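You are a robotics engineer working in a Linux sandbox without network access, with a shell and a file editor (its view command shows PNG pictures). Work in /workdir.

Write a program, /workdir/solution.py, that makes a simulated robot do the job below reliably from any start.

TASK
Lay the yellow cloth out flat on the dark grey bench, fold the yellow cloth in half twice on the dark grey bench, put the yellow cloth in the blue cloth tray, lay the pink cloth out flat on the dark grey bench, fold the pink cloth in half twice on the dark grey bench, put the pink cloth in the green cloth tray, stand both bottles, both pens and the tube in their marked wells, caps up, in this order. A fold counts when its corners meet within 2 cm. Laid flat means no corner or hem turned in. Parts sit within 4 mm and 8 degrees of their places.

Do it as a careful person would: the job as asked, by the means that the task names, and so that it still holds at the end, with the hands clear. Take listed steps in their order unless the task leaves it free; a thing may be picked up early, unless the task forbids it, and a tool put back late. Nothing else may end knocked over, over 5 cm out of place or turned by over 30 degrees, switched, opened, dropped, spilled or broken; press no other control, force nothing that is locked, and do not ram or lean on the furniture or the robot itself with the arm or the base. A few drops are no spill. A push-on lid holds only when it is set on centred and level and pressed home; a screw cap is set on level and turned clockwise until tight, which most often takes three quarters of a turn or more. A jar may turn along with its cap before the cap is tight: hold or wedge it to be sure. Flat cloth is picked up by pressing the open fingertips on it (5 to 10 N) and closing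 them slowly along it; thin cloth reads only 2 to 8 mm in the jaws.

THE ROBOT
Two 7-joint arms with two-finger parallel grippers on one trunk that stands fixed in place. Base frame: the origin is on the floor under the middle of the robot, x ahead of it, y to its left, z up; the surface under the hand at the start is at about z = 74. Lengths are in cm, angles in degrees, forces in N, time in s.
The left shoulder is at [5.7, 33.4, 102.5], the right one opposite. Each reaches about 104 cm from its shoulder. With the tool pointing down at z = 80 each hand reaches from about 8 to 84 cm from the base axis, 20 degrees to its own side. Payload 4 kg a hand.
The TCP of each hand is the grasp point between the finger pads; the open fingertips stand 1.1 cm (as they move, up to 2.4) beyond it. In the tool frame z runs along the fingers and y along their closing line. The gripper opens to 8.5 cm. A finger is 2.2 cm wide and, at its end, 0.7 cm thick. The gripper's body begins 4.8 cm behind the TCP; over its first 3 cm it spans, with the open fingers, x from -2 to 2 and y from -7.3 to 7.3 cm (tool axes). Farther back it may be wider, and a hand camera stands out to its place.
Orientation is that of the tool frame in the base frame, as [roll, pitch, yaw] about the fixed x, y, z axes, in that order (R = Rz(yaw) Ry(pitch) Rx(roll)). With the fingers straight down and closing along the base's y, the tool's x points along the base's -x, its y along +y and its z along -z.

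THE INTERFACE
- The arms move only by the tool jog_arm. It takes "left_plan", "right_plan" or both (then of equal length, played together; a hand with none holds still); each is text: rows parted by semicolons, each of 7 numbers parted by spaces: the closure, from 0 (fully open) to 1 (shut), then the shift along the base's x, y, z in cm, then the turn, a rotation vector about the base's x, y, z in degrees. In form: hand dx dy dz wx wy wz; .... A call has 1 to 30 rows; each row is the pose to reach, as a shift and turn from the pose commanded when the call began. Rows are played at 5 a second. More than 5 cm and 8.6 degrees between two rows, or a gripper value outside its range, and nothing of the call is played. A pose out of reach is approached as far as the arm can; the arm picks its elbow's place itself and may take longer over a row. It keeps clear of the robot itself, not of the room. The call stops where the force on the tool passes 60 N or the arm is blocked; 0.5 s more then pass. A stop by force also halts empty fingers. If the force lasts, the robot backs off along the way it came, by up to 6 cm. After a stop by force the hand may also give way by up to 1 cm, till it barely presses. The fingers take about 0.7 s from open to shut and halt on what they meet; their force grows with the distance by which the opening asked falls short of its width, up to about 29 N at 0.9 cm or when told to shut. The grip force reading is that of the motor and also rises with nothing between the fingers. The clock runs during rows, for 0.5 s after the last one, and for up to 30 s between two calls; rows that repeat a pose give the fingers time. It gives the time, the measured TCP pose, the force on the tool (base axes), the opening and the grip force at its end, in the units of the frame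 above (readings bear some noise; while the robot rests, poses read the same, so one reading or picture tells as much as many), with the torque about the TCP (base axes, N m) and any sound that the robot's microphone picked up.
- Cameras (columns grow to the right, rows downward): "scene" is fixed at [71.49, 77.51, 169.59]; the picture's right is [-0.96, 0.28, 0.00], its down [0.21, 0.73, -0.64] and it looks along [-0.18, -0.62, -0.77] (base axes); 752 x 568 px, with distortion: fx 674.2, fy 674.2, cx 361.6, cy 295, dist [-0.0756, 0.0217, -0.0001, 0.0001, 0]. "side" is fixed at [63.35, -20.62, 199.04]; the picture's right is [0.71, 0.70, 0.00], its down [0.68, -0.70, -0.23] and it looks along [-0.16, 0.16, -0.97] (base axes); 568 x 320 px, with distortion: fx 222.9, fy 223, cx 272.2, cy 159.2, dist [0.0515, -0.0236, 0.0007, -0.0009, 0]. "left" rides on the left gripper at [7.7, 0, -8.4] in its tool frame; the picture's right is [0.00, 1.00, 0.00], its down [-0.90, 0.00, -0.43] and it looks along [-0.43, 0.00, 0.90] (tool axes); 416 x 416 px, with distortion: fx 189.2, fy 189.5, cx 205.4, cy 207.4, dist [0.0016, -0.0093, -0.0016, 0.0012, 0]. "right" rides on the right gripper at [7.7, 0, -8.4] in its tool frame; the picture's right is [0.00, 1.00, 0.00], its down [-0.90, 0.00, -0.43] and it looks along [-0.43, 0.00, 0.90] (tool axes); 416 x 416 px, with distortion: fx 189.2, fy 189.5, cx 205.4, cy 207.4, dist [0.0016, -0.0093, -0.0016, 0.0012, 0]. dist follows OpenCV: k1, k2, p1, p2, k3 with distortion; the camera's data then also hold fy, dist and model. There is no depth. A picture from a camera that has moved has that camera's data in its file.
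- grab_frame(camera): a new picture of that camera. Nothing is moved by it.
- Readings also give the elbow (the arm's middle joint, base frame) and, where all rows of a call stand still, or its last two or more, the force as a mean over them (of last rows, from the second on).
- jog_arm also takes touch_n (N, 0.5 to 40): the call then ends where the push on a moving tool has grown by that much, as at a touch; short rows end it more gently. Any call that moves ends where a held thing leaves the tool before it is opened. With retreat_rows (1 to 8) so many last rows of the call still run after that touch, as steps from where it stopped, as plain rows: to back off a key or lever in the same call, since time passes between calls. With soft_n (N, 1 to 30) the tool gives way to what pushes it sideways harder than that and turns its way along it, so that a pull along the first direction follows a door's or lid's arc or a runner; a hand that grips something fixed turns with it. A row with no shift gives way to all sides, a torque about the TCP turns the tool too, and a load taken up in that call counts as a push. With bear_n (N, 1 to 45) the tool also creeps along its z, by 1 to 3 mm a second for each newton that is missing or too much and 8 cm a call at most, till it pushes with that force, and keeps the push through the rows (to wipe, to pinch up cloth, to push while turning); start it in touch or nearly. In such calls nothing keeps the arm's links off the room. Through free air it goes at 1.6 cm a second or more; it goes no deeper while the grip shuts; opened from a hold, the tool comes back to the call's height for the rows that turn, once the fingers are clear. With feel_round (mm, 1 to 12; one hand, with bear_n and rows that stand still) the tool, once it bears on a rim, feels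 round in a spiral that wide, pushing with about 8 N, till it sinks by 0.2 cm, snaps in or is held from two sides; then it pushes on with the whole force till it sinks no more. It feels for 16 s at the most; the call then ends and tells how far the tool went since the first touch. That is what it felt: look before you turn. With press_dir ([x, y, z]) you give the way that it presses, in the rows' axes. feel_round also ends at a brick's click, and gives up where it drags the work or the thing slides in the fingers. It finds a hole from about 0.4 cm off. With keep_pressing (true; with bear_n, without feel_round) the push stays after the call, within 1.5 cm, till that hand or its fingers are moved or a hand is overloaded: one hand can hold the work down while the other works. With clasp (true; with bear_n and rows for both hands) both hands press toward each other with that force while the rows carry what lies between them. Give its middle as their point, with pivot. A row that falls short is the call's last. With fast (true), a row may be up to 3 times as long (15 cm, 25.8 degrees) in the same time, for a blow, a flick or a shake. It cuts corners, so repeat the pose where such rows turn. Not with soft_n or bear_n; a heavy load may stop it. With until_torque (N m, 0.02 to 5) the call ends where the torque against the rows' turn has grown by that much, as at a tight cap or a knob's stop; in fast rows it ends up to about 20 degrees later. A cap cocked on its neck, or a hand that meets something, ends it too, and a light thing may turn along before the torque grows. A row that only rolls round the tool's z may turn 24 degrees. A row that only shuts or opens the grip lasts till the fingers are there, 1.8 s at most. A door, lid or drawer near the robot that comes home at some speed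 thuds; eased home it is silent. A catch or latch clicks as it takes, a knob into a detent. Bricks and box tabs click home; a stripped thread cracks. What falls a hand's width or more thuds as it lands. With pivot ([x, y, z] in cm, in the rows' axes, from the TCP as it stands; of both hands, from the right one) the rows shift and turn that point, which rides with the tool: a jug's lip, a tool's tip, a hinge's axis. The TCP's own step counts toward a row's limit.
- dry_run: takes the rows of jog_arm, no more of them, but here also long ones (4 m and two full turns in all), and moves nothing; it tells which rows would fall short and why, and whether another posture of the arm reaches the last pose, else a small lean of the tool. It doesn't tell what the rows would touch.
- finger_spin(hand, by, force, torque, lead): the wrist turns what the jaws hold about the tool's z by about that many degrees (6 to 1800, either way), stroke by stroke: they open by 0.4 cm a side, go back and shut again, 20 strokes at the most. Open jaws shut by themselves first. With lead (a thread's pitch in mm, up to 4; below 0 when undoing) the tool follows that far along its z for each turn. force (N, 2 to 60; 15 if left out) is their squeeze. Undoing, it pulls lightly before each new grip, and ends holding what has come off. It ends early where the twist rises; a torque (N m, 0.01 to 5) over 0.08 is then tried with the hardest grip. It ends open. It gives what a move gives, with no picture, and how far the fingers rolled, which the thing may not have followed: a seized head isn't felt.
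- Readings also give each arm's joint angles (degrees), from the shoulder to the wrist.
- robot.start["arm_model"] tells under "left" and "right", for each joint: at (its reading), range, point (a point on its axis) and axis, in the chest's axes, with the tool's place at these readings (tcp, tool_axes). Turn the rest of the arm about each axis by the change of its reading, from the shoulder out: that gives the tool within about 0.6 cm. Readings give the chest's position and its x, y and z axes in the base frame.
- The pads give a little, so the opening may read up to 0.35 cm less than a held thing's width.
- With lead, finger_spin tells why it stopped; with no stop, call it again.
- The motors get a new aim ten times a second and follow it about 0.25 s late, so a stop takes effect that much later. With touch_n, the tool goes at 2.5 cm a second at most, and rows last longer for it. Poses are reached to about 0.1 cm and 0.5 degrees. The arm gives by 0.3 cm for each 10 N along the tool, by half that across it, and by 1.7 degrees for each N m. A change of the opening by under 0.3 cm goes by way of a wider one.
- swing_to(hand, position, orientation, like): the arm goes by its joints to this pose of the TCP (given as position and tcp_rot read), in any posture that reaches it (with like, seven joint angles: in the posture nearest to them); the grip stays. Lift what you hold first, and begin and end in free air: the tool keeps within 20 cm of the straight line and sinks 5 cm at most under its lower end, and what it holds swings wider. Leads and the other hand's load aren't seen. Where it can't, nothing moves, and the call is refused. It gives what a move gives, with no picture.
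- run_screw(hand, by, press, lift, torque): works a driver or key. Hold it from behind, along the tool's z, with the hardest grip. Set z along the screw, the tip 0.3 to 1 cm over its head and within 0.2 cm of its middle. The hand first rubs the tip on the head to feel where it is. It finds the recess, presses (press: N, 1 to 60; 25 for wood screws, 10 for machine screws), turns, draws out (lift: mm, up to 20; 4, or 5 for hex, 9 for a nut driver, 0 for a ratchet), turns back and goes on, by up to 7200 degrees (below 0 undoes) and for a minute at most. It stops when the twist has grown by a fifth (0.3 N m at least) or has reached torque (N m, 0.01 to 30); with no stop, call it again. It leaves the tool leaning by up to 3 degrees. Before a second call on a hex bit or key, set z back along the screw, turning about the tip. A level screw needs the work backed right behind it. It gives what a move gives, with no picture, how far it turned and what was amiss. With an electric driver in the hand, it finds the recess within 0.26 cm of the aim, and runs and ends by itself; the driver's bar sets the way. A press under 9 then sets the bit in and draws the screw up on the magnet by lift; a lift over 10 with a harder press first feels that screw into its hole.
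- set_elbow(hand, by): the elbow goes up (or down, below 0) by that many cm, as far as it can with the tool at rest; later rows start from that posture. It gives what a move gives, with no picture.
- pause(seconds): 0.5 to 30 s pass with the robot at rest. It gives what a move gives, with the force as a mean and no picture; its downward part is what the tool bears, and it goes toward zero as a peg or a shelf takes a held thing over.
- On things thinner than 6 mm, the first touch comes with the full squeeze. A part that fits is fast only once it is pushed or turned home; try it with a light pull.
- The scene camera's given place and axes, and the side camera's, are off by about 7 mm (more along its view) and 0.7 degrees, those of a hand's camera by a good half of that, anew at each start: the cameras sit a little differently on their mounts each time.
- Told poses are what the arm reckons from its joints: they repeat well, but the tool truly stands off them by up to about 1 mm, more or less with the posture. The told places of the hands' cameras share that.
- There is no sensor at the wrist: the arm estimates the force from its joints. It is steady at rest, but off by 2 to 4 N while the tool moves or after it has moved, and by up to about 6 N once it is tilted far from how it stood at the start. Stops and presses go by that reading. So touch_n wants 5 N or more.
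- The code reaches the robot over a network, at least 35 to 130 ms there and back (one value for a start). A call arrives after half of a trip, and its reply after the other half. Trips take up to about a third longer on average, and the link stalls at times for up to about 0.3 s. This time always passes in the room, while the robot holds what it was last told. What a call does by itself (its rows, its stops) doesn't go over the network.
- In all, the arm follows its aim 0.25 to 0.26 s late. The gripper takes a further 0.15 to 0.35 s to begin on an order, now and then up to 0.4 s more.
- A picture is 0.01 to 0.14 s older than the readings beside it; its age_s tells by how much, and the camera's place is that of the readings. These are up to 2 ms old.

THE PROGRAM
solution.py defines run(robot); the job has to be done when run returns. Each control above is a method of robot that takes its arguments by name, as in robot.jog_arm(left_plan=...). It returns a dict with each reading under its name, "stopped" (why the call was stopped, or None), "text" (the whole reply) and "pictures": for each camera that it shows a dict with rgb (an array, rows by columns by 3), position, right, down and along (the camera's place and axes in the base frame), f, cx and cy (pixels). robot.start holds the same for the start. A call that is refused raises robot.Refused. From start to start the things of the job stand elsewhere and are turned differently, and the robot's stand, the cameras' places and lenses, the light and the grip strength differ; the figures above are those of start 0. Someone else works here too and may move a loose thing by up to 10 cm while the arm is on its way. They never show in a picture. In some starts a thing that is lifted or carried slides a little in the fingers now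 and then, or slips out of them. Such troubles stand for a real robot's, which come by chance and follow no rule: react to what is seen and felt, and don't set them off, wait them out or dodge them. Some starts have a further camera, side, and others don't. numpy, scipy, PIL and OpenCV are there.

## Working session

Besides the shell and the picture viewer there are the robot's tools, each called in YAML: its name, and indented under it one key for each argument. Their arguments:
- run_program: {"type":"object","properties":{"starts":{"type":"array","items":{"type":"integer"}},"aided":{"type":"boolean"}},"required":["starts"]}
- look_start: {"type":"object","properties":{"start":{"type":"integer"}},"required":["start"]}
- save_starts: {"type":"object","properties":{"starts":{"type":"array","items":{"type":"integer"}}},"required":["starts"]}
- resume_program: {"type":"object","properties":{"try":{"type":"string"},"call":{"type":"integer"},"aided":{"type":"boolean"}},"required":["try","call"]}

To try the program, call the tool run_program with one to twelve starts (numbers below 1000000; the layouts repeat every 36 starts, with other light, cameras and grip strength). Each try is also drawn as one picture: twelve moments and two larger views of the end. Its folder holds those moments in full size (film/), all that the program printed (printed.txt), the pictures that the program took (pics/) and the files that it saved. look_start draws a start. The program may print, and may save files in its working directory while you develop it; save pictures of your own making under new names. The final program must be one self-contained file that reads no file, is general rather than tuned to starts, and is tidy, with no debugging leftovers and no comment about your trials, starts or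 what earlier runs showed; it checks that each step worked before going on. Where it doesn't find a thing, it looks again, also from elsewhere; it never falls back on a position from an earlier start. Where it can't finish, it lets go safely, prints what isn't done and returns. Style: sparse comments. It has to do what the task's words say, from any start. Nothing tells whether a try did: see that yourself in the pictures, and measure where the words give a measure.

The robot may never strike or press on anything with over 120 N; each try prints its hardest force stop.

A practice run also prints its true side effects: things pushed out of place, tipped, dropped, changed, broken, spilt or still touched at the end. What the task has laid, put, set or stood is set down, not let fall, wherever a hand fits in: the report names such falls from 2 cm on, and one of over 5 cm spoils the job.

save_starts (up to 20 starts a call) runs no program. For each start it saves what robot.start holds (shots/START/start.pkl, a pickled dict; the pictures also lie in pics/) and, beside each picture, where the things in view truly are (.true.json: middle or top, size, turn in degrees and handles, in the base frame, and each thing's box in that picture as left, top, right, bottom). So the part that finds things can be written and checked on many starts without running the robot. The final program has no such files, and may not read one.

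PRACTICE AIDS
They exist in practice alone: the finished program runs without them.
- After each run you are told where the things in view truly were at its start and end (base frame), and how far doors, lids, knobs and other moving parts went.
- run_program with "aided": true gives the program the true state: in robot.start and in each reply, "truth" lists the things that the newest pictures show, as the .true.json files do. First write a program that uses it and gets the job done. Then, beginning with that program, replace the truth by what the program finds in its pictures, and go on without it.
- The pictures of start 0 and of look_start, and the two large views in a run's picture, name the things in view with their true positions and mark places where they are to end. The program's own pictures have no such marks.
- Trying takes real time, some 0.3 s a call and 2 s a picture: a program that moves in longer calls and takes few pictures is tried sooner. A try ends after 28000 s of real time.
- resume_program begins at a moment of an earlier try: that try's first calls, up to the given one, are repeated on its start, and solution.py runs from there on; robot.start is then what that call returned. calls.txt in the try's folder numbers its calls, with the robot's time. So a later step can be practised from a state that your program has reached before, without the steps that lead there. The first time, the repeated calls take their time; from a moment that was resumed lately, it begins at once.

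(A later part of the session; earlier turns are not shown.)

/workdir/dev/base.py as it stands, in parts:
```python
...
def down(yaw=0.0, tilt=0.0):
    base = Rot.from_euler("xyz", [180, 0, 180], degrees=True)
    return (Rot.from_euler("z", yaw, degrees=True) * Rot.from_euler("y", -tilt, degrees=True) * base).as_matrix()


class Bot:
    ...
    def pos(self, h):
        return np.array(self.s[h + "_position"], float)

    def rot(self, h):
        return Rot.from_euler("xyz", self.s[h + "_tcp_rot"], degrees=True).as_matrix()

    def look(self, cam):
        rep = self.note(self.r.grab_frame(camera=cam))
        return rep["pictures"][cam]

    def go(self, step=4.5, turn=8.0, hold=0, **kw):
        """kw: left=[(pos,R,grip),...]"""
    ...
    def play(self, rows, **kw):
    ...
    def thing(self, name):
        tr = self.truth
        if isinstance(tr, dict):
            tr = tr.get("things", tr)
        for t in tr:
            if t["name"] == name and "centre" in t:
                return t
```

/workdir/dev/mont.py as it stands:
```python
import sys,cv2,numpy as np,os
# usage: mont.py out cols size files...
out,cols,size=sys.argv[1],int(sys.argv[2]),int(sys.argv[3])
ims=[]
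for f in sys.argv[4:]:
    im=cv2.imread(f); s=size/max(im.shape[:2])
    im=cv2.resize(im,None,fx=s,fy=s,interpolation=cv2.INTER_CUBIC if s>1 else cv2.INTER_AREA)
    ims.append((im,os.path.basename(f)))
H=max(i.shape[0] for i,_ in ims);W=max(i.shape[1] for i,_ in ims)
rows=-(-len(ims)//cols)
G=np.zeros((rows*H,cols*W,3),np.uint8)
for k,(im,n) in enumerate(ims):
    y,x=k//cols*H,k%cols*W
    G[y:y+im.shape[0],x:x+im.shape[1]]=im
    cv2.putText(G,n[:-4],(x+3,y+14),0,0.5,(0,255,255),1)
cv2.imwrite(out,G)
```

View /workdir/v/a.png

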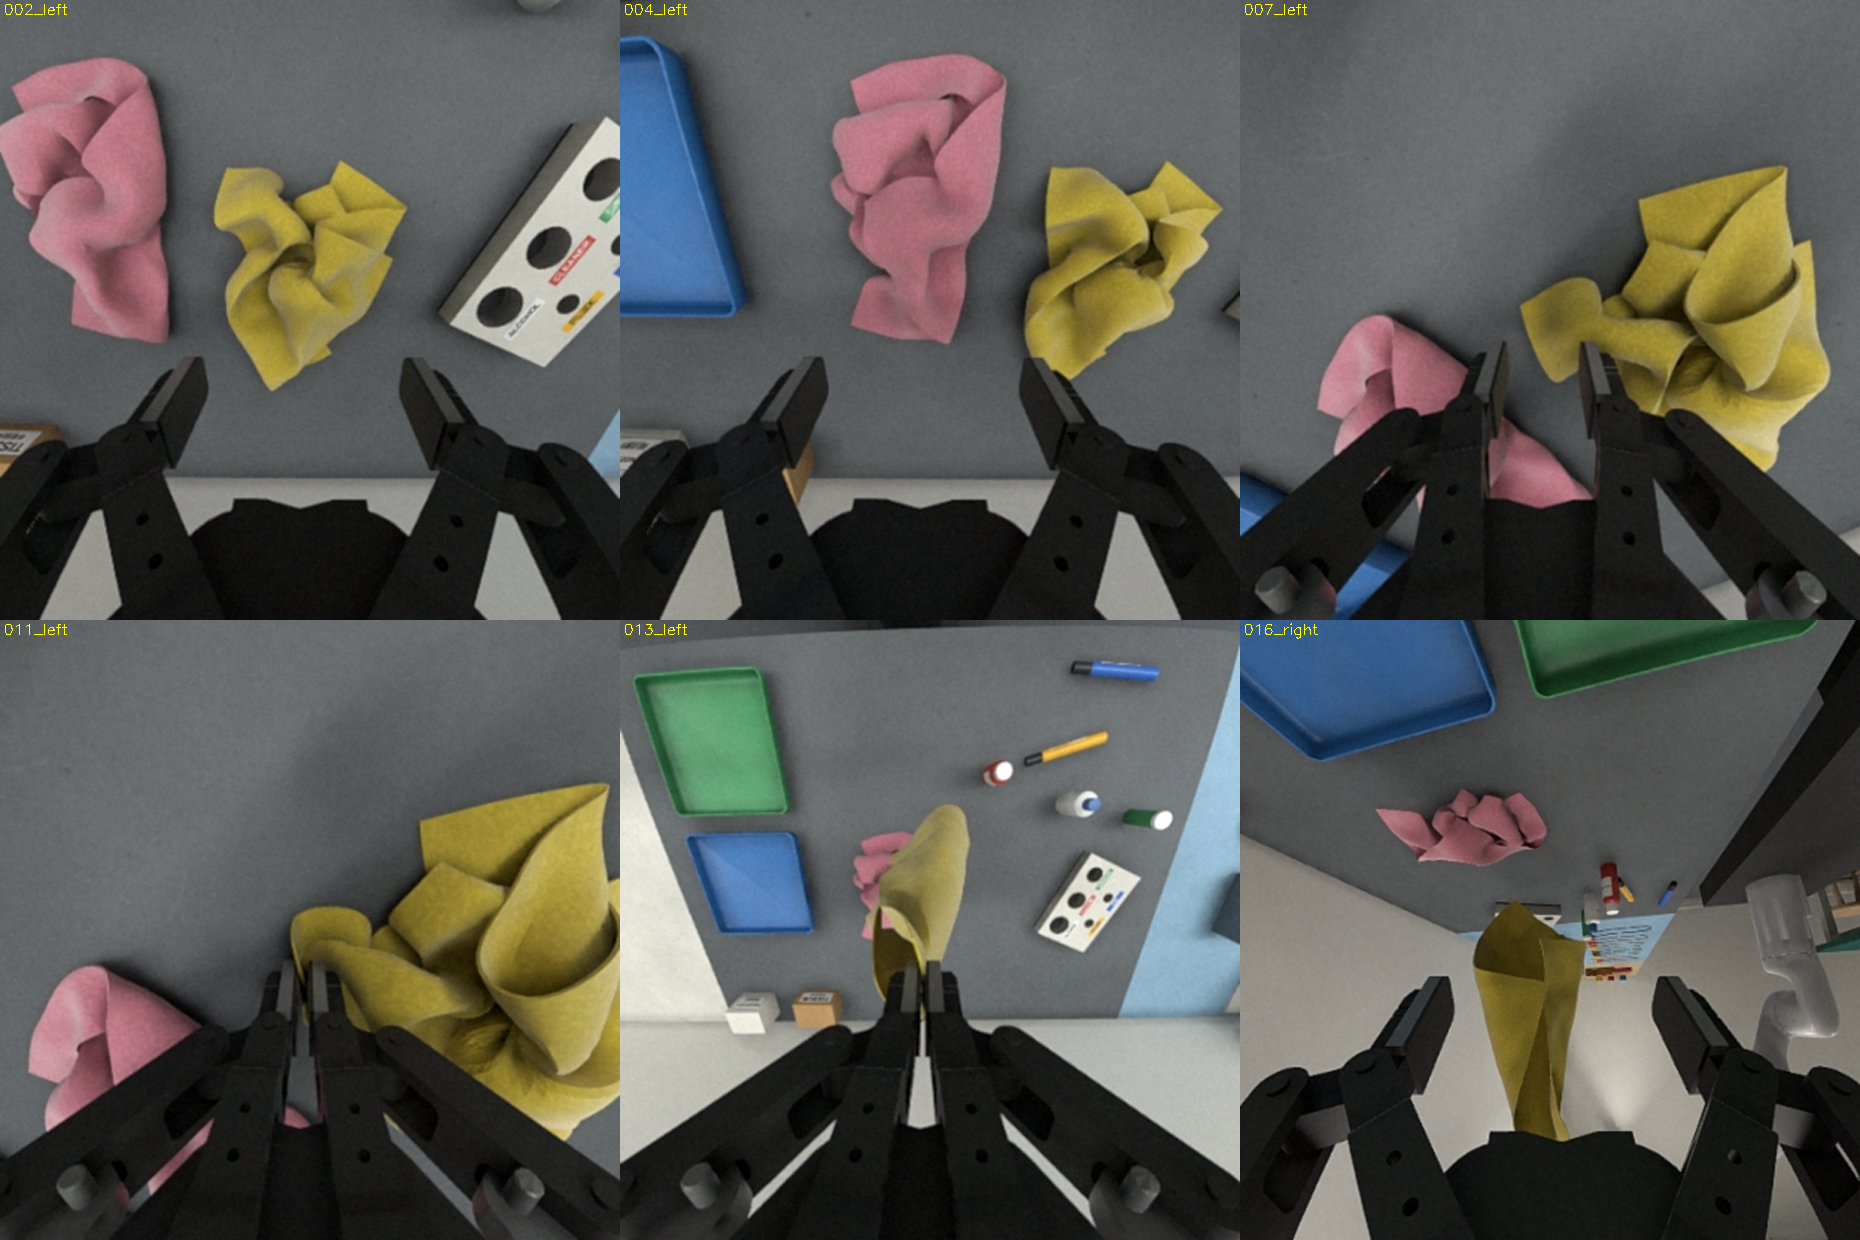

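```bash
cd /workdir; which gcc cc g++ clang; pip list 2>/dev/null | head -30; cat > dev/stat.py <<'E'
import pickle,json,numpy as np,cv2,glob
S=9
im=np.full((720,900,3),255,np.uint8)
P=lambda p:(int((50-p[1])*S),int((40-p[0])*S))
def rect(c,s,yaw,col):
    a=np.radians(yaw);R=np.array([[np.cos(a),-np.sin(a)],[np.sin(a),np.cos(a)]])
    pts=[P(np.array(c[:2])+R@np.array([sx*s[0]/2,sy*s[1]/2])) for sx,sy in((1,1),(1,-1),(-1,-1),(-1,1))]
    cv2.polylines(im,[np.array(pts)],True,col,1)
for g in range(-50,51,10):
    cv2.line(im,P((g,50)),P((g,-50)),(230,230,230));cv2.line(im,P((50,g)),P((-50,g)),(230,230,230))
    cv2.putText(im,str(g),P((g,50)),0,0.4,(0,0,0));cv2.putText(im,str(g),P((38,g)),0,0.4,(0,0,0))
for i in range(36):
    T={}
    for f in glob.glob(f'shots/{i}/pics/*.true.json'):
        for t in json.load(open(f))['things']:
            T[t['name']+('_top' if 'top' in t else '')]=t
    b=T['dark grey bench_top'];o=np.array(b['top'][:2])
    rect([0,0],b['size'],b['yaw'],(0,0,0))
    for k,t in T.items():
        if 'cloth' in k and 'tray' not in k:
            col=(0,200,200) if 'yel' in k else (200,100,255)
            cv2.polylines(im,[np.array([P(p[:2]-o) for p in np.array(t['corners'])])],True,col,1)
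        elif 'centre' in t and 'size' in t:
            s=t['size'];yaw=t['yaw']
            c=np.array(t['centre'][:2])-o
            if 'bottle' in k or 'tube' in k:
                cv2.circle(im,P(c),int(s[0]/2*S),(0,0,255) if 'clean' in k else (0,150,0) if 'tube' in k else (100,100,100),2);continue
            if t['tilt']>45: s=[s[0],s[2]]
            rect(c,s,yaw,(255,0,0) if 'pen' in k else (0,0,0))
            if 'box' in k and i==10: print(t)
cv2.imwrite('v/stat.png',im)
E
python3 dev/stat.py
```

```text
{'name': 'tissue box', 'centre': [83.3, -27.0, 76.7], 'size': [8.8, 6.5, 5.5], 'yaw': -91.0, 'tilt': 0, 'foot_top_z': [74.0, 79.5], 'box': [28, 282, 74, 308]}which: no gcc in (/usr/local/sbin:/usr/local/bin:/usr/sbin:/usr/bin:/sbin:/bin)
which: no cc in (/usr/local/sbin:/usr/local/bin:/usr/sbin:/usr/bin:/sbin:/bin)
which: no g++ in (/usr/local/sbin:/usr/local/bin:/usr/sbin:/usr/bin:/sbin:/bin)
which: no clang in (/usr/local/sbin:/usr/local/bin:/usr/sbin:/usr/bin:/sbin:/bin)
```

View /workdir/v/stat.png

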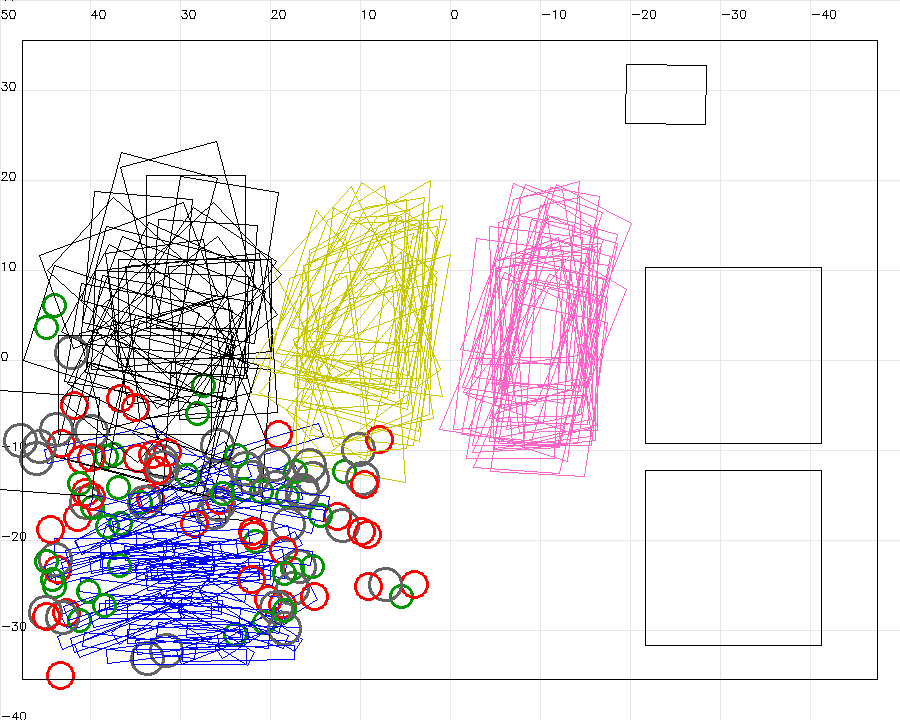

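```bash
cd /workdir; cat > dev/reach.py <<'E'
import pickle,numpy as np
s=pickle.load(open('shots/0/start.pkl','rb'))
m=s['arm_model']['left']
P=np.array(m['point']);print(np.linalg.norm(P[3]-P[1]),np.linalg.norm(P[5]-P[3]),np.linalg.norm(np.array(m['tcp'])-P[5]))
for tilt in (0,10,20,30,45):
  for z in (76.5,90,105,118):
    t=np.radians(tilt);wz=z+31*np.cos(t)-102.5
    r=np.sqrt(72.6**2-wz**2)+31*np.sin(t)
    print(tilt,z,round(r,1),end=' | ')
  print()
E
python3 dev/reach.py
cat > dev/e2.py <<'E'

def pinch(b, spec, w=0.6, rows=(0.8, 1.0), n=7):
    b.go(**{h: ([p[0], p[1], 80], R, w) for h, (p, R) in spec.items()})
    b.go(**{h: ([p[0], p[1], 76.7], R, w) for h, (p, R) in spec.items()}, step=2)
    b.play({h: [(b.pos(h), b.rot(h), g) for g in (w,) + rows] for h in spec}, bear_n=n)


def show(b, name="yellow cloth", cam="scene"):
    b.look(cam)
    t = b.thing(name)
    c = np.array(t["own_corners"])
    print("TRUE", t["own_corners"], t["lies_open"], t["top_z"], np.round(np.linalg.norm(c - np.roll(c, -1, 0), axis=1), 1))
    return c


def run(robot):
    b = Bot(robot)
    bench = [t for t in b.truth if t["name"] == "dark grey bench"][0]
    o = np.array(bench["top"][:2])
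    p = np.array(b.thing("pink cloth")["centre"])
    b.go(right=([p[0], p[1], 84], down(0), 0.2), left=([45, 30, 105], down(0), 0.0))
    b.go(right=([p[0], p[1], 77], down(0), 0.2))
    b.go(right=(None, None, 1.0))
    b.go(right=[([p[0], p[1], 95], None, None), ([o[0] + 17, o[1] - 32, 92], down(-80, 0) @ Rot.from_euler("x", 0).as_matrix(), None)])
    b.go(right=([o[0] + 17, o[1] - 32, 79], None, None))
    b.go(right=(None, None, 0.0))
    b.go(right=[([o[0] + 17, o[1] - 32, 92], None, None), ([50, -20, 95], down(0), None)])
    c = show(b)
    pinch(b, {"right": (c[1, :2] + [0.8, 0.8], down(-45))})
    b.go(right=[(b.pos("right") + [0, 0, 4], None, None), (b.pos("right") + [0, -12, 5], down(-90), None)], step=3)
    c = show(b)
    pinch(b, {"left": (c[0, :2] + [1.2, 0], down(90))})
    x, y = o[0] + 8, o[1] - 5
    b.go(left=[(b.pos("left") + [0, 0, 12], None, None), ([x, y + 10, 110], down(90), None)], right=[(b.pos("right") + [0, 0, 12], None, None), ([x, y - 10, 110], down(-90), None)], step=3.5)
    show(b)
    b.go(left=([x, y + 17, 110], None, None), right=([x, y - 17, 110], None, None), step=0.5, touch_n=5)
    show(b)
    b.look("left")
E
cat dev/base.py dev/e2.py > solution.py
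```

```text
42.08165514805709 31.447895001096658 30.950006462034864
0 76.5 72.4 | 0 90 70.2 | 0 105 64.4 | 0 118 55.8 | 
10 76.5 77.8 | 10 90 75.7 | 10 105 70.0 | 10 118 61.5 | 
20 76.5 83.1 | 20 90 81.3 | 20 105 75.9 | 20 118 67.9 | 
30 76.5 88.1 | 30 90 86.7 | 30 105 81.9 | 30 118 74.5 | 
45 76.5 94.4 | 45 90 93.9 | 45 105 90.3 | 45 118 84.1 | 
```

run_program:
  starts: [0,1,18,22]
  aided: true

```text
start 0: the program ran to its end; ended at 37 s after 21 calls; force stops 0; side effects: yellow cloth is still touched; picture: runs/005_start0/film.png
truly, at the start (base frame, cm): yellow cloth middle [65.5, 12.8, 75.8], its own corners [[56.6, 15.6, 74.1], [57.1, 6.7, 74.1], [74.3, 15.6, 74.1], [64.3, 20.7, 74.1]], 31% lying open; dark grey bench top [58.8, 2.0, 74.0], turned -90.0 degrees; blue cloth tray top [59.3, -29.5, 74.4], turned -90.0 degrees; pink cloth middle [60.6, -3.7, 75.7], its own corners [[51.7, -8.4, 74.1], [58.9, -5.7, 74.1], [71.0, -10.6, 74.1], [59.5, -7.8, 75.7]], 31% lying open; green cloth tray top [36.8, -29.5, 74.4], turned -90.0 degrees; kit block middle [64.0, 34.1, 75.5], turned 155.0 degrees; alcohol bottle middle [45.9, 27.9, 78.7], turned -87.0 degrees; cleaner bottle middle [41.4, 14.5, 78.7], turned 42.0 degrees; swab tube middle [48.3, 39.4, 78.1], turned -170.0 degrees; flux pen middle [38.0, 25.9, 74.8], turned 15.0 degrees; oil pen middle [28.2, 31.4, 74.8], turned -4.0 degrees; green cloth tray middle [36.8, -29.5, 75.2], turned -90.0 degrees; blue cloth tray middle [59.3, -29.5, 75.2], turned -90.0 degrees; black plug middle [50.3, 61.3, 74.6], turned -90.0 degrees
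truly, at the end (base frame, cm): yellow cloth middle [66.3, 9.1, 91.2], its own corners [[69.3, 12.0, 94.7], [62.8, 13.5, 97.8], [67.1, 6.0, 76.5], [64.7, 6.7, 77.4]], 15% lying open; dark grey bench top [58.8, 2.0, 74.0], turned -90.0 degrees; blue cloth tray top [59.3, -29.5, 74.4], turned -90.0 degrees; pink cloth middle [75.5, -30.8, 75.7], its own corners [[70.2, -20.1, 74.1], [76.4, -32.4, 74.1], [69.8, -41.1, 74.1], [72.7, -30.2, 74.9]], 31% lying open; green cloth tray top [36.8, -29.5, 74.4], turned -90.0 degrees; kit block middle [64.0, 34.1, 75.5], turned 155.0 degrees; alcohol bottle middle [45.9, 27.9, 78.7], turned -87.0 degrees; cleaner bottle middle [41.4, 14.5, 78.7], turned 42.0 degrees; swab tube middle [48.3, 39.4, 78.1], turned -170.0 degrees; flux pen middle [38.0, 25.9, 74.8], turned 15.0 degrees; oil pen middle [28.2, 31.4, 74.8], turned -4.0 degrees; blue cloth tray middle [59.3, -29.5, 75.2], turned -90.0 degrees; tissue box middle [88.3, -22.0, 76.7], turned -91.0 degrees; finger cot box middle [88.8, -37.0, 77.5], turned -90.0 degrees
jog 8 rows, real 2.7 s, clock 2.2 {'left': ([44.99, 29.99, 104.97], [0.4, -0.3, 0.0], 8.52), 'right': ([60.56, -3.66, 84.0], [-0.9, 0.2, 1.5], 6.84)} None []
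jog 2 rows, real 2.9 s, clock 3.1 {'right': ([60.65, -3.75, 77.07], [-3.3, 0.3, 1.8], 6.84)} None []
jog 1 rows, real 11.5 s, clock 5.5 {'right': ([60.64, -3.76, 77.11], [-2.9, -0.3, 4.0], 0.48)} None []
jog 15 rows, real 22.5 s, clock 9.0 {'right': ([75.77, -29.92, 91.97], [-0.5, -0.4, 0.5], 0.44)} None []
jog 3 rows, real 7.5 s, clock 10.2 {'right': ([75.94, -30.07, 79.15], [-1.8, -0.3, 1.2], 0.44)} None []
jog 1 rows, real 6.1 s, clock 11.9 {'right': ([75.75, -30.07, 78.93], [-1.6, 0.0, 1.1], 8.48)} None []
jog 14 rows, real 4.2 s, clock 15.5 {'right': ([50.04, -19.99, 94.99], [-0.4, -3.2, -0.5], 8.48)} None []
TRUE [[56.6, 15.6, 74.1], [57.1, 6.7, 74.1], [74.3, 15.6, 74.1], [64.3, 20.7, 74.1]] 0.31 79.8 [ 8.9 19.4 11.2  9.2]
jog 8 rows, real 2.8 s, clock 17.8 {'right': ([57.93, 7.47, 79.93], [-0.3, -1.1, 0.8], 3.36)} None []
jog 2 rows, real 2.7 s, clock 18.7 {'right': ([57.91, 7.57, 76.81], [-1.6, -0.8, 0.3], 3.36)} None []
jog 3 rows, real 11.0 s, clock 21.9 {'right': ([58.07, 7.67, 76.65], [-1.1, 0.0, 7.3], 0.0)} None []
jog 8 rows, real 6.2 s, clock 24.0 {'right': ([57.9, -4.49, 81.14], [-0.5, -2.0, -0.4], 0.0)} None []
TRUE [[56.5, 15.6, 74.1], [56.3, 7.6, 75.2], [74.1, 15.3, 74.1], [64.3, 20.7, 74.1]] 0.34 79.4 [ 8.1 19.4 11.2  9.3]
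jog 12 rows, real 3.8 s, clock 27.0 {'left': ([57.72, 15.56, 79.99], [-2.0, 0.5, 1.0], 3.44)} None []
jog 2 rows, real 2.7 s, clock 28.0 {'left': ([57.7, 15.61, 76.72], [0.0, 1.1, -0.6], 3.44)} None []
jog 3 rows, real 7.5 s, clock 30.1 {'left': ([57.77, 15.56, 76.67], [0.9, 1.4, 5.6], 0.16)} None []
jog 12 rows, real 13.5 s, clock 34.2 {'left': ([65.45, 8.22, 106.76], [0.3, 1.4, -2.5], 0.16), 'right': ([65.96, -12.17, 108.43], [-0.8, -0.5, -0.5], 0.0)} None []
TRUE [[68.1, 8.7, 93.1], [61.8, 10.7, 96.4], [65.2, 3.4, 75.2], [62.8, 3.6, 76.1]] 0.14 105.6 [ 7.4 22.7  2.6 18.5]
jog 17 rows, real 6.8 s, clock 36.9 {'left': ([66.2, 10.9, 108.16], [-0.7, -0.9, -0.1], 0.16), 'right': ([66.4, -16.38, 109.3], [-0.8, -0.4, 1.4], 0.0)} None []
TRUE [[69.4, 12.3, 94.8], [62.9, 13.5, 97.8], [67.3, 6.3, 76.5], [64.7, 6.8, 77.4]] 0.15 107.0 [ 7.3 22.9  2.8 18.8]

start 1: the program ran to its end; ended at 46 s after 21 calls; force stops 0; side effects: yellow cloth is still touched; picture: runs/005_start1/film.png
truly, at the start (base frame, cm): yellow cloth middle [59.3, 11.5, 75.8], its own corners [[49.8, 13.5, 74.1], [53.0, 6.2, 74.1], [65.7, 11.9, 74.1], [58.2, 19.6, 74.1]], 31% lying open; dark grey bench top [58.8, 2.0, 74.0], turned -90.0 degrees; blue cloth tray top [59.3, -29.5, 74.4], turned -90.0 degrees; pink cloth middle [59.9, -9.4, 75.6], its own corners [[51.3, -13.9, 74.1], [58.2, -11.3, 74.1], [70.6, -13.4, 74.1], [59.1, -13.7, 74.9]], 30% lying open; green cloth tray top [36.8, -29.5, 74.4], turned -90.0 degrees; kit block middle [58.5, 33.6, 75.5], turned -76.0 degrees; alcohol bottle middle [47.9, 48.0, 78.7], turned 178.0 degrees; cleaner bottle middle [31.6, 20.6, 78.7], turned 7.0 degrees; swab tube middle [40.6, 38.6, 78.1], turned -144.0 degrees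; flux pen middle [46.7, 26.4, 74.8], turned -9.0 degrees; oil pen middle [31.5, 34.1, 74.8], turned 36.0 degrees; green cloth tray middle [36.8, -29.5, 75.2], turned -90.0 degrees; blue cloth tray middle [59.3, -29.5, 75.2], turned -90.0 degrees
truly, at the end (base frame, cm): yellow cloth middle [65.6, -11.1, 90.2], its own corners [[65.4, -15.3, 85.4], [63.8, -12.4, 104.9], [64.6, -12.8, 82.5], [67.3, -4.1, 74.1]], 20% lying open; dark grey bench top [58.8, 2.0, 74.0], turned -90.0 degrees; blue cloth tray top [59.3, -29.5, 74.4], turned -90.0 degrees; pink cloth middle [76.3, -30.6, 75.9], its own corners [[72.6, -22.5, 74.1], [70.7, -30.7, 74.1], [70.9, -37.2, 74.1], [73.0, -29.1, 76.0]], 22% lying open; green cloth tray top [36.8, -29.5, 74.4], turned -90.0 degrees; kit block middle [58.5, 33.6, 75.5], turned -76.0 degrees; alcohol bottle middle [47.9, 48.0, 78.7], turned 178.0 degrees; cleaner bottle middle [31.6, 20.6, 78.7], turned 7.0 degrees; swab tube middle [40.6, 38.6, 78.1], turned -144.0 degrees; flux pen middle [46.7, 26.4, 74.8], turned -9.0 degrees; oil pen middle [31.5, 34.1, 74.8], turned 36.0 degrees; blue cloth tray middle [59.3, -29.5, 75.2], turned -90.0 degrees; tissue box middle [88.3, -22.0, 76.7], turned -91.0 degrees
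jog 7 rows, real 3.1 s, clock 2.5 {'left': ([44.99, 30.0, 104.99], [-0.3, 0.0, -0.5], 8.52), 'right': ([59.85, -9.37, 83.97], [0.3, -0.1, 1.9], 6.89)} None []
jog 2 rows, real 2.8 s, clock 3.5 {'right': ([59.99, -9.41, 77.11], [0.3, -0.2, 1.4], 6.84)} None []
jog 1 rows, real 14.1 s, clock 6.8 {'right': ([59.99, -9.36, 77.21], [-3.0, -3.4, 2.2], 0.48)} None []
jog 15 rows, real 21.8 s, clock 10.4 {'right': ([75.8, -30.08, 91.81], [-0.8, 2.7, 0.7], 0.48)} None []
jog 3 rows, real 11.0 s, clock 11.7 {'right': ([75.77, -30.02, 79.0], [-0.6, -0.2, -1.3], 0.48)} None []
jog 1 rows, real 6.6 s, clock 13.5 {'right': ([75.78, -30.02, 79.0], [-0.7, 0.5, 0.5], 8.47)} None []
jog 14 rows, real 3.8 s, clock 17.0 {'right': ([50.01, -19.95, 95.03], [-0.9, 1.2, -0.1], 8.47)} None []
TRUE [[49.8, 13.5, 74.1], [53.0, 6.2, 74.1], [65.7, 11.9, 74.1], [58.2, 19.6, 74.1]] 0.31 80.7 [ 8.  13.9 10.7 10.4]
jog 7 rows, real 2.4 s, clock 19.0 {'right': ([53.79, 7.02, 79.96], [0.7, -0.1, 0.3], 3.36)} None []
jog 2 rows, real 2.8 s, clock 20.0 {'right': ([53.81, 7.0, 76.73], [-1.6, -0.1, 1.1], 3.36)} None []
jog 3 rows, real 26.1 s, clock 27.1 {'right': ([53.92, 7.04, 76.68], [-0.9, -0.1, 7.1], 0.24)} None []
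jog 8 rows, real 8.1 s, clock 29.5 {'right': ([53.81, -5.04, 81.16], [-1.7, 1.8, 2.7], 0.19)} None []
TRUE [[46.2, 10.0, 74.1], [51.8, -3.6, 76.9], [64.4, 10.2, 74.1], [58.4, 18.7, 74.1]] 0.48 80.1 [15.  18.9 10.4 15. ]
jog 12 rows, real 8.0 s, clock 32.6 {'left': ([47.37, 10.0, 80.0], [0.1, 0.7, 0.0], 3.36)} None []
jog 2 rows, real 2.9 s, clock 33.6 {'left': ([47.46, 10.07, 76.67], [0.4, 0.7, 1.0], 3.36)} None []
jog 3 rows, real 21.1 s, clock 40.4 {'left': ([47.5, 9.93, 76.52], [-1.5, 0.5, 7.1], 0.0)} None []
jog 13 rows, real 16.5 s, clock 44.2 {'left': ([64.68, 7.48, 107.34], [-0.5, 1.2, 1.4], 0.0), 'right': ([65.8, -12.49, 108.75], [-0.5, 0.7, 0.3], 0.19)} None []
TRUE [[64.9, -14.5, 85.2], [63.7, -11.5, 104.7], [64.1, -11.7, 82.4], [67.7, -3.7, 74.1]] 0.19 107.9 [19.8 22.3 12.1 15.7]
jog 16 rows, real 3.5 s, clock 45.4 {'left': ([64.75, 7.84, 107.56], [0.1, -0.3, 1.1], 0.0), 'right': ([65.89, -13.4, 108.85], [-1.1, -0.9, -1.2], 0.19)} None []
TRUE [[65.6, -15.5, 85.4], [63.8, -12.5, 104.8], [64.2, -13.3, 82.5], [67.3, -4.1, 74.1]] 0.2 108.0 [19.7 22.3 12.8 16.1]

start 18: the program ran to its end; ended at 43 s after 21 calls; force stops 0; side effects: yellow cloth is still touched; picture: runs/005_start18/film.png
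truly, at the start (base frame, cm): yellow cloth middle [65.9, 11.1, 75.8], its own corners [[57.0, 13.4, 74.1], [65.3, 7.0, 74.1], [73.4, 15.5, 74.1], [63.0, 18.3, 75.2]], 28% lying open; dark grey bench top [58.8, 2.0, 74.0], turned -90.0 degrees; blue cloth tray top [59.3, -29.5, 74.4], turned -90.0 degrees; pink cloth middle [56.9, -8.6, 75.6], its own corners [[49.3, -13.7, 74.1], [56.6, -11.4, 74.1], [65.7, -15.5, 74.1], [56.5, -12.4, 75.3]], 30% lying open; green cloth tray top [36.8, -29.5, 74.4], turned -90.0 degrees; kit block middle [73.4, 31.1, 75.5], turned -165.0 degrees; alcohol bottle middle [42.7, 27.7, 78.7], turned -8.0 degrees; cleaner bottle middle [44.1, 42.5, 78.7], turned 66.0 degrees; swab tube middle [43.6, 20.1, 78.1], turned 14.0 degrees; flux pen middle [36.0, 26.7, 74.8], turned 9.0 degrees; oil pen middle [28.4, 31.6, 74.8], turned 3.0 degrees; green cloth tray middle [36.8, -29.5, 75.2], turned -90.0 degrees; blue cloth tray middle [59.3, -29.5, 75.2], turned -90.0 degrees
truly, at the end (base frame, cm): yellow cloth middle [67.8, -14.8, 102.5], its own corners [[66.7, -7.6, 92.4], [63.8, -14.2, 97.4], [70.0, -20.9, 96.6], [70.0, -11.3, 93.7]], 17% lying open; dark grey bench top [58.8, 2.0, 74.0], turned -90.0 degrees; blue cloth tray top [59.3, -29.5, 74.4], turned -90.0 degrees; pink cloth middle [75.3, -30.4, 75.7], its own corners [[69.1, -23.9, 74.1], [73.2, -33.3, 74.2], [71.9, -35.8, 74.1], [74.1, -29.7, 76.3]], 25% lying open; green cloth tray top [36.8, -29.5, 74.4], turned -90.0 degrees; kit block middle [73.4, 31.1, 75.5], turned -165.0 degrees; alcohol bottle middle [42.7, 27.7, 78.7], turned -8.0 degrees; cleaner bottle middle [44.1, 42.5, 78.7], turned 66.0 degrees; swab tube middle [43.6, 20.1, 78.1], turned 14.0 degrees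; flux pen middle [36.0, 26.7, 74.8], turned 9.0 degrees; oil pen middle [28.4, 31.6, 74.8], turned 3.0 degrees; blue cloth tray middle [59.3, -29.5, 75.2], turned -90.0 degrees; tissue box middle [88.3, -22.0, 76.7], turned -91.0 degrees; finger cot box middle [88.8, -37.0, 77.5], turned -90.0 degrees
jog 7 rows, real 3.3 s, clock 2.9 {'left': ([45.04, 30.01, 105.01], [-0.9, 2.8, 1.3], 8.53), 'right': ([56.86, -8.59, 83.93], [-0.5, 1.1, 0.3], 6.84)} None []
jog 2 rows, real 3.3 s, clock 4.0 {'right': ([56.99, -8.57, 77.09], [-1.0, -0.5, 0.5], 6.84)} None []
jog 1 rows, real 30.1 s, clock 9.6 {'right': ([56.98, -8.57, 77.22], [0.1, -0.4, 3.4], 0.61)} None []
jog 14 rows, real 24.8 s, clock 13.2 {'right': ([75.79, -30.06, 91.83], [-0.4, 0.2, -0.6], 0.52)} None []
jog 3 rows, real 8.9 s, clock 14.6 {'right': ([75.77, -30.05, 78.98], [1.0, 0.5, -0.6], 0.52)} None []
jog 1 rows, real 7.0 s, clock 16.4 {'right': ([75.82, -29.94, 78.98], [0.8, -0.5, -0.3], 8.53)} None []
jog 13 rows, real 4.4 s, clock 19.8 {'right': ([49.88, -20.07, 95.04], [0.9, 0.7, 0.3], 8.53)} None []
TRUE [[57.0, 13.4, 74.1], [65.3, 7.0, 74.1], [73.4, 15.5, 74.1], [63.0, 18.3, 75.2]] 0.28 79.3 [10.5 11.7 10.8  7.8]
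jog 8 rows, real 4.4 s, clock 22.7 {'right': ([66.18, 7.81, 80.06], [-0.2, 0.9, -0.4], 3.39)} None []
jog 2 rows, real 3.3 s, clock 23.8 {'right': ([66.07, 7.82, 76.7], [-1.2, -0.5, 1.7], 3.39)} None []
jog 3 rows, real 13.0 s, clock 27.0 {'right': ([66.18, 7.92, 76.69], [-0.3, 0.1, 6.4], 0.29)} None []
jog 8 rows, real 13.2 s, clock 29.5 {'right': ([66.03, -4.14, 81.0], [0.1, 1.3, 0.0], 0.23)} None []
TRUE [[63.9, 12.3, 74.1], [66.0, -1.7, 74.1], [74.4, -4.3, 74.1], [68.7, 7.2, 74.2]] 0.32 81.9 [14.2  8.8 12.8  7. ]
jog 12 rows, real 16.5 s, clock 32.6 {'left': ([64.81, 12.18, 80.12], [-8.9, 4.3, 5.3], 3.36)} None []
jog 2 rows, real 6.6 s, clock 33.7 {'left': ([65.54, 12.37, 76.92], [-2.1, 2.2, 6.7], 3.36)} None []
jog 3 rows, real 10.7 s, clock 35.5 {'left': ([65.51, 12.38, 76.84], [-1.2, 3.7, 6.2], 0.0)} None []
jog 11 rows, real 17.3 s, clock 39.3 {'left': ([66.3, 8.45, 104.26], [1.7, 2.2, 1.7], 0.0), 'right': ([66.66, -11.5, 107.87], [-0.7, 0.0, -2.4], 0.23)} None []
TRUE [[66.5, -2.7, 91.1], [63.7, -9.5, 96.1], [69.9, -16.3, 95.4], [69.6, -6.5, 92.3]] 0.17 108.6 [ 8.9  9.2 10.3  5. ]
jog 18 rows, real 15.4 s, clock 42.6 {'left': ([66.48, 11.32, 106.93], [0.4, 2.0, 1.1], 0.0), 'right': ([66.83, -16.15, 109.1], [-0.4, -0.4, -0.4], 0.23)} None []
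TRUE [[66.4, -7.0, 92.5], [64.1, -14.1, 97.4], [70.1, -21.1, 96.7], [69.3, -11.0, 93.6]] 0.17 109.9 [ 8.9  9.2 10.6  5.1]

start 22: the program ran to its end; ended at 40 s after 21 calls; force stops 0; side effects: yellow cloth is still touched; picture: runs/005_start22/film.png
truly, at the start (base frame, cm): yellow cloth middle [64.6, 10.0, 75.6], its own corners [[55.2, 12.3, 74.1], [56.8, 5.3, 74.1], [71.1, 10.2, 74.1], [66.3, 19.8, 74.1]], 36% lying open; dark grey bench top [58.8, 2.0, 74.0], turned -90.0 degrees; blue cloth tray top [59.3, -29.5, 74.4], turned -90.0 degrees; pink cloth middle [65.9, -9.3, 75.8], its own corners [[56.0, -13.0, 74.1], [63.3, -11.0, 74.1], [76.9, -12.1, 74.1], [63.7, -13.9, 76.3]], 26% lying open; green cloth tray top [36.8, -29.5, 74.4], turned -90.0 degrees; kit block middle [67.1, 36.7, 75.5], turned 48.0 degrees; alcohol bottle middle [31.3, 21.3, 78.7], turned 82.0 degrees; cleaner bottle middle [39.4, 11.2, 78.7], turned 143.0 degrees; swab tube middle [42.4, 41.7, 78.1], turned -159.0 degrees; flux pen middle [45.6, 31.8, 74.8], turned 34.0 degrees; oil pen middle [37.6, 23.6, 74.8], turned -8.0 degrees; blue cloth tray middle [59.3, -29.5, 75.2], turned -90.0 degrees; green cloth tray middle [36.8, -29.5, 75.2], turned -90.0 degrees; black plug middle [50.4, 61.3, 74.6], turned -90.0 degrees; tissue box middle [88.3, -22.0, 76.7], turned -91.0 degrees
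truly, at the end (base frame, cm): yellow cloth middle [66.4, -12.3, 90.2], its own corners [[66.5, -15.2, 84.7], [66.3, -13.9, 106.8], [63.7, -14.3, 83.1], [69.9, -6.2, 74.1]], 19% lying open; dark grey bench top [58.8, 2.0, 74.0], turned -90.0 degrees; blue cloth tray top [59.3, -29.5, 74.4], turned -90.0 degrees; pink cloth middle [76.2, -30.4, 75.9], its own corners [[71.2, -24.0, 74.1], [75.8, -30.1, 74.1], [75.5, -35.3, 74.1], [72.1, -28.7, 75.1]], 23% lying open; green cloth tray top [36.8, -29.5, 74.4], turned -90.0 degrees; kit block middle [67.1, 36.7, 75.5], turned 48.0 degrees; alcohol bottle middle [31.3, 21.3, 78.7], turned 82.0 degrees; cleaner bottle middle [39.4, 11.2, 78.7], turned 143.0 degrees; swab tube middle [42.4, 41.7, 78.1], turned -159.0 degrees; flux pen middle [45.6, 31.8, 74.8], turned 34.0 degrees; oil pen middle [37.6, 23.6, 74.8], turned -8.0 degrees; blue cloth tray middle [59.3, -29.5, 75.2], turned -90.0 degrees; tissue box middle [88.3, -22.0, 76.7], turned -91.0 degrees; finger cot box middle [88.8, -37.0, 77.5], turned -90.0 degrees
jog 5 rows, real 3.0 s, clock 2.3 {'left': ([45.0, 29.95, 104.99], [-0.4, -0.4, -1.3], 8.52), 'right': ([65.92, -9.28, 84.07], [0.2, 0.1, 1.0], 6.8)} None []
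jog 2 rows, real 5.2 s, clock 4.1 {'right': ([65.91, -9.32, 77.06], [0.7, 0.2, 0.8], 6.8)} None []
jog 1 rows, real 15.3 s, clock 7.3 {'right': ([65.99, -9.25, 77.24], [0.4, -0.1, 4.3], 0.48)} None []
jog 14 rows, real 23.6 s, clock 11.0 {'right': ([75.74, -30.05, 91.77], [-0.1, -0.5, 1.6], 0.44)} None []
jog 3 rows, real 8.4 s, clock 12.4 {'right': ([75.76, -30.03, 78.97], [0.1, -0.9, 0.4], 0.44)} None []
jog 1 rows, real 8.0 s, clock 14.6 {'right': ([75.76, -30.02, 78.98], [0.3, -0.4, 1.1], 8.52)} None []
jog 13 rows, real 3.5 s, clock 17.9 {'right': ([50.01, -20.01, 95.04], [1.1, -0.1, 0.2], 8.52)} None []
TRUE [[55.2, 12.3, 74.1], [56.8, 5.3, 74.1], [71.1, 10.2, 74.1], [66.3, 19.8, 74.1]] 0.36 80.1 [ 7.2 15.1 10.7 13.4]
jog 7 rows, real 4.5 s, clock 20.8 {'right': ([57.62, 6.05, 79.99], [1.0, 0.2, 0.0], 3.44)} None []
jog 2 rows, real 2.4 s, clock 21.8 {'right': ([57.62, 6.08, 76.73], [0.2, 1.1, 0.2], 3.44)} None []
jog 3 rows, real 12.3 s, clock 24.8 {'right': ([57.84, 6.27, 76.55], [1.4, 1.3, 6.5], 0.24)} None []
jog 8 rows, real 9.4 s, clock 27.7 {'right': ([57.58, -5.8, 80.9], [0.7, -0.5, 0.9], 0.24)} None []
TRUE [[51.6, 7.8, 74.1], [57.6, -4.9, 78.5], [71.1, 10.0, 74.1], [66.2, 19.2, 74.2]] 0.52 79.7 [14.7 20.6 10.4 18.5]
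jog 12 rows, real 10.0 s, clock 30.8 {'left': ([52.86, 8.03, 80.02], [-2.3, 5.9, 2.7], 3.36)} None []
jog 2 rows, real 3.1 s, clock 31.8 {'left': ([53.03, 7.49, 77.26], [-2.7, 3.6, 10.9], 3.36)} None []
jog 3 rows, real 5.3 s, clock 33.7 {'left': ([52.98, 7.46, 77.58], [-0.2, 2.9, 8.4], 0.0)} None []
jog 12 rows, real 15.1 s, clock 37.4 {'left': ([64.9, 7.23, 106.69], [1.1, -1.3, -0.5], 0.0), 'right': ([65.95, -11.98, 108.87], [1.3, 0.5, -0.6], 0.24)} None []
TRUE [[66.3, -12.5, 84.3], [65.9, -11.1, 106.4], [63.2, -11.9, 82.6], [69.4, -3.0, 74.1]] 0.19 107.7 [22.1 24.  13.8 14.3]
jog 17 rows, real 6.8 s, clock 39.4 {'left': ([65.59, 9.2, 107.56], [-0.8, -0.6, -1.3], 0.0), 'right': ([66.28, -14.81, 109.26], [0.6, -0.1, -0.4], 0.24)} None []
TRUE [[66.5, -15.8, 84.8], [66.2, -13.9, 106.8], [63.6, -14.8, 83.0], [69.9, -6.2, 74.1]] 0.19 108.1 [22.1 24.  13.9 14.8]
```

```bash
cd /workdir; ls -la --time-style=full-iso runs/005_start*/printed.txt; python3 dev/mont.py v/a.png 3 620 runs/005_start0/pics/0*_scene.png runs/005_start22/pics/0[12]*_scene.png; ls runs/005_start0/pics/
```

```text
-rw-r--r-- 1 agent agent 2281 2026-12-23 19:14:53.616089100 +0000 runs/005_start0/printed.txt
-rw-r--r-- 1 agent agent 2287 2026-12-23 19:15:34.256091043 +0000 runs/005_start1/printed.txt
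-rw-r--r-- 1 agent agent 2289 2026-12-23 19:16:02.836092409 +0000 runs/005_start18/printed.txt
-rw-r--r-- 1 agent agent 2283 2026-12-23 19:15:16.404090190 +0000 runs/005_start22/printed.txt
000_left.json
000_left.png
000_right.json
000_right.png
000_scene.json
000_scene.png
000_side.json
000_side.png
010_scene.json
010_scene.png
016_scene.json
016_scene.png
022_scene.json
022_scene.png
024_scene.json
024_scene.png
025_left.json
025_left.png
```

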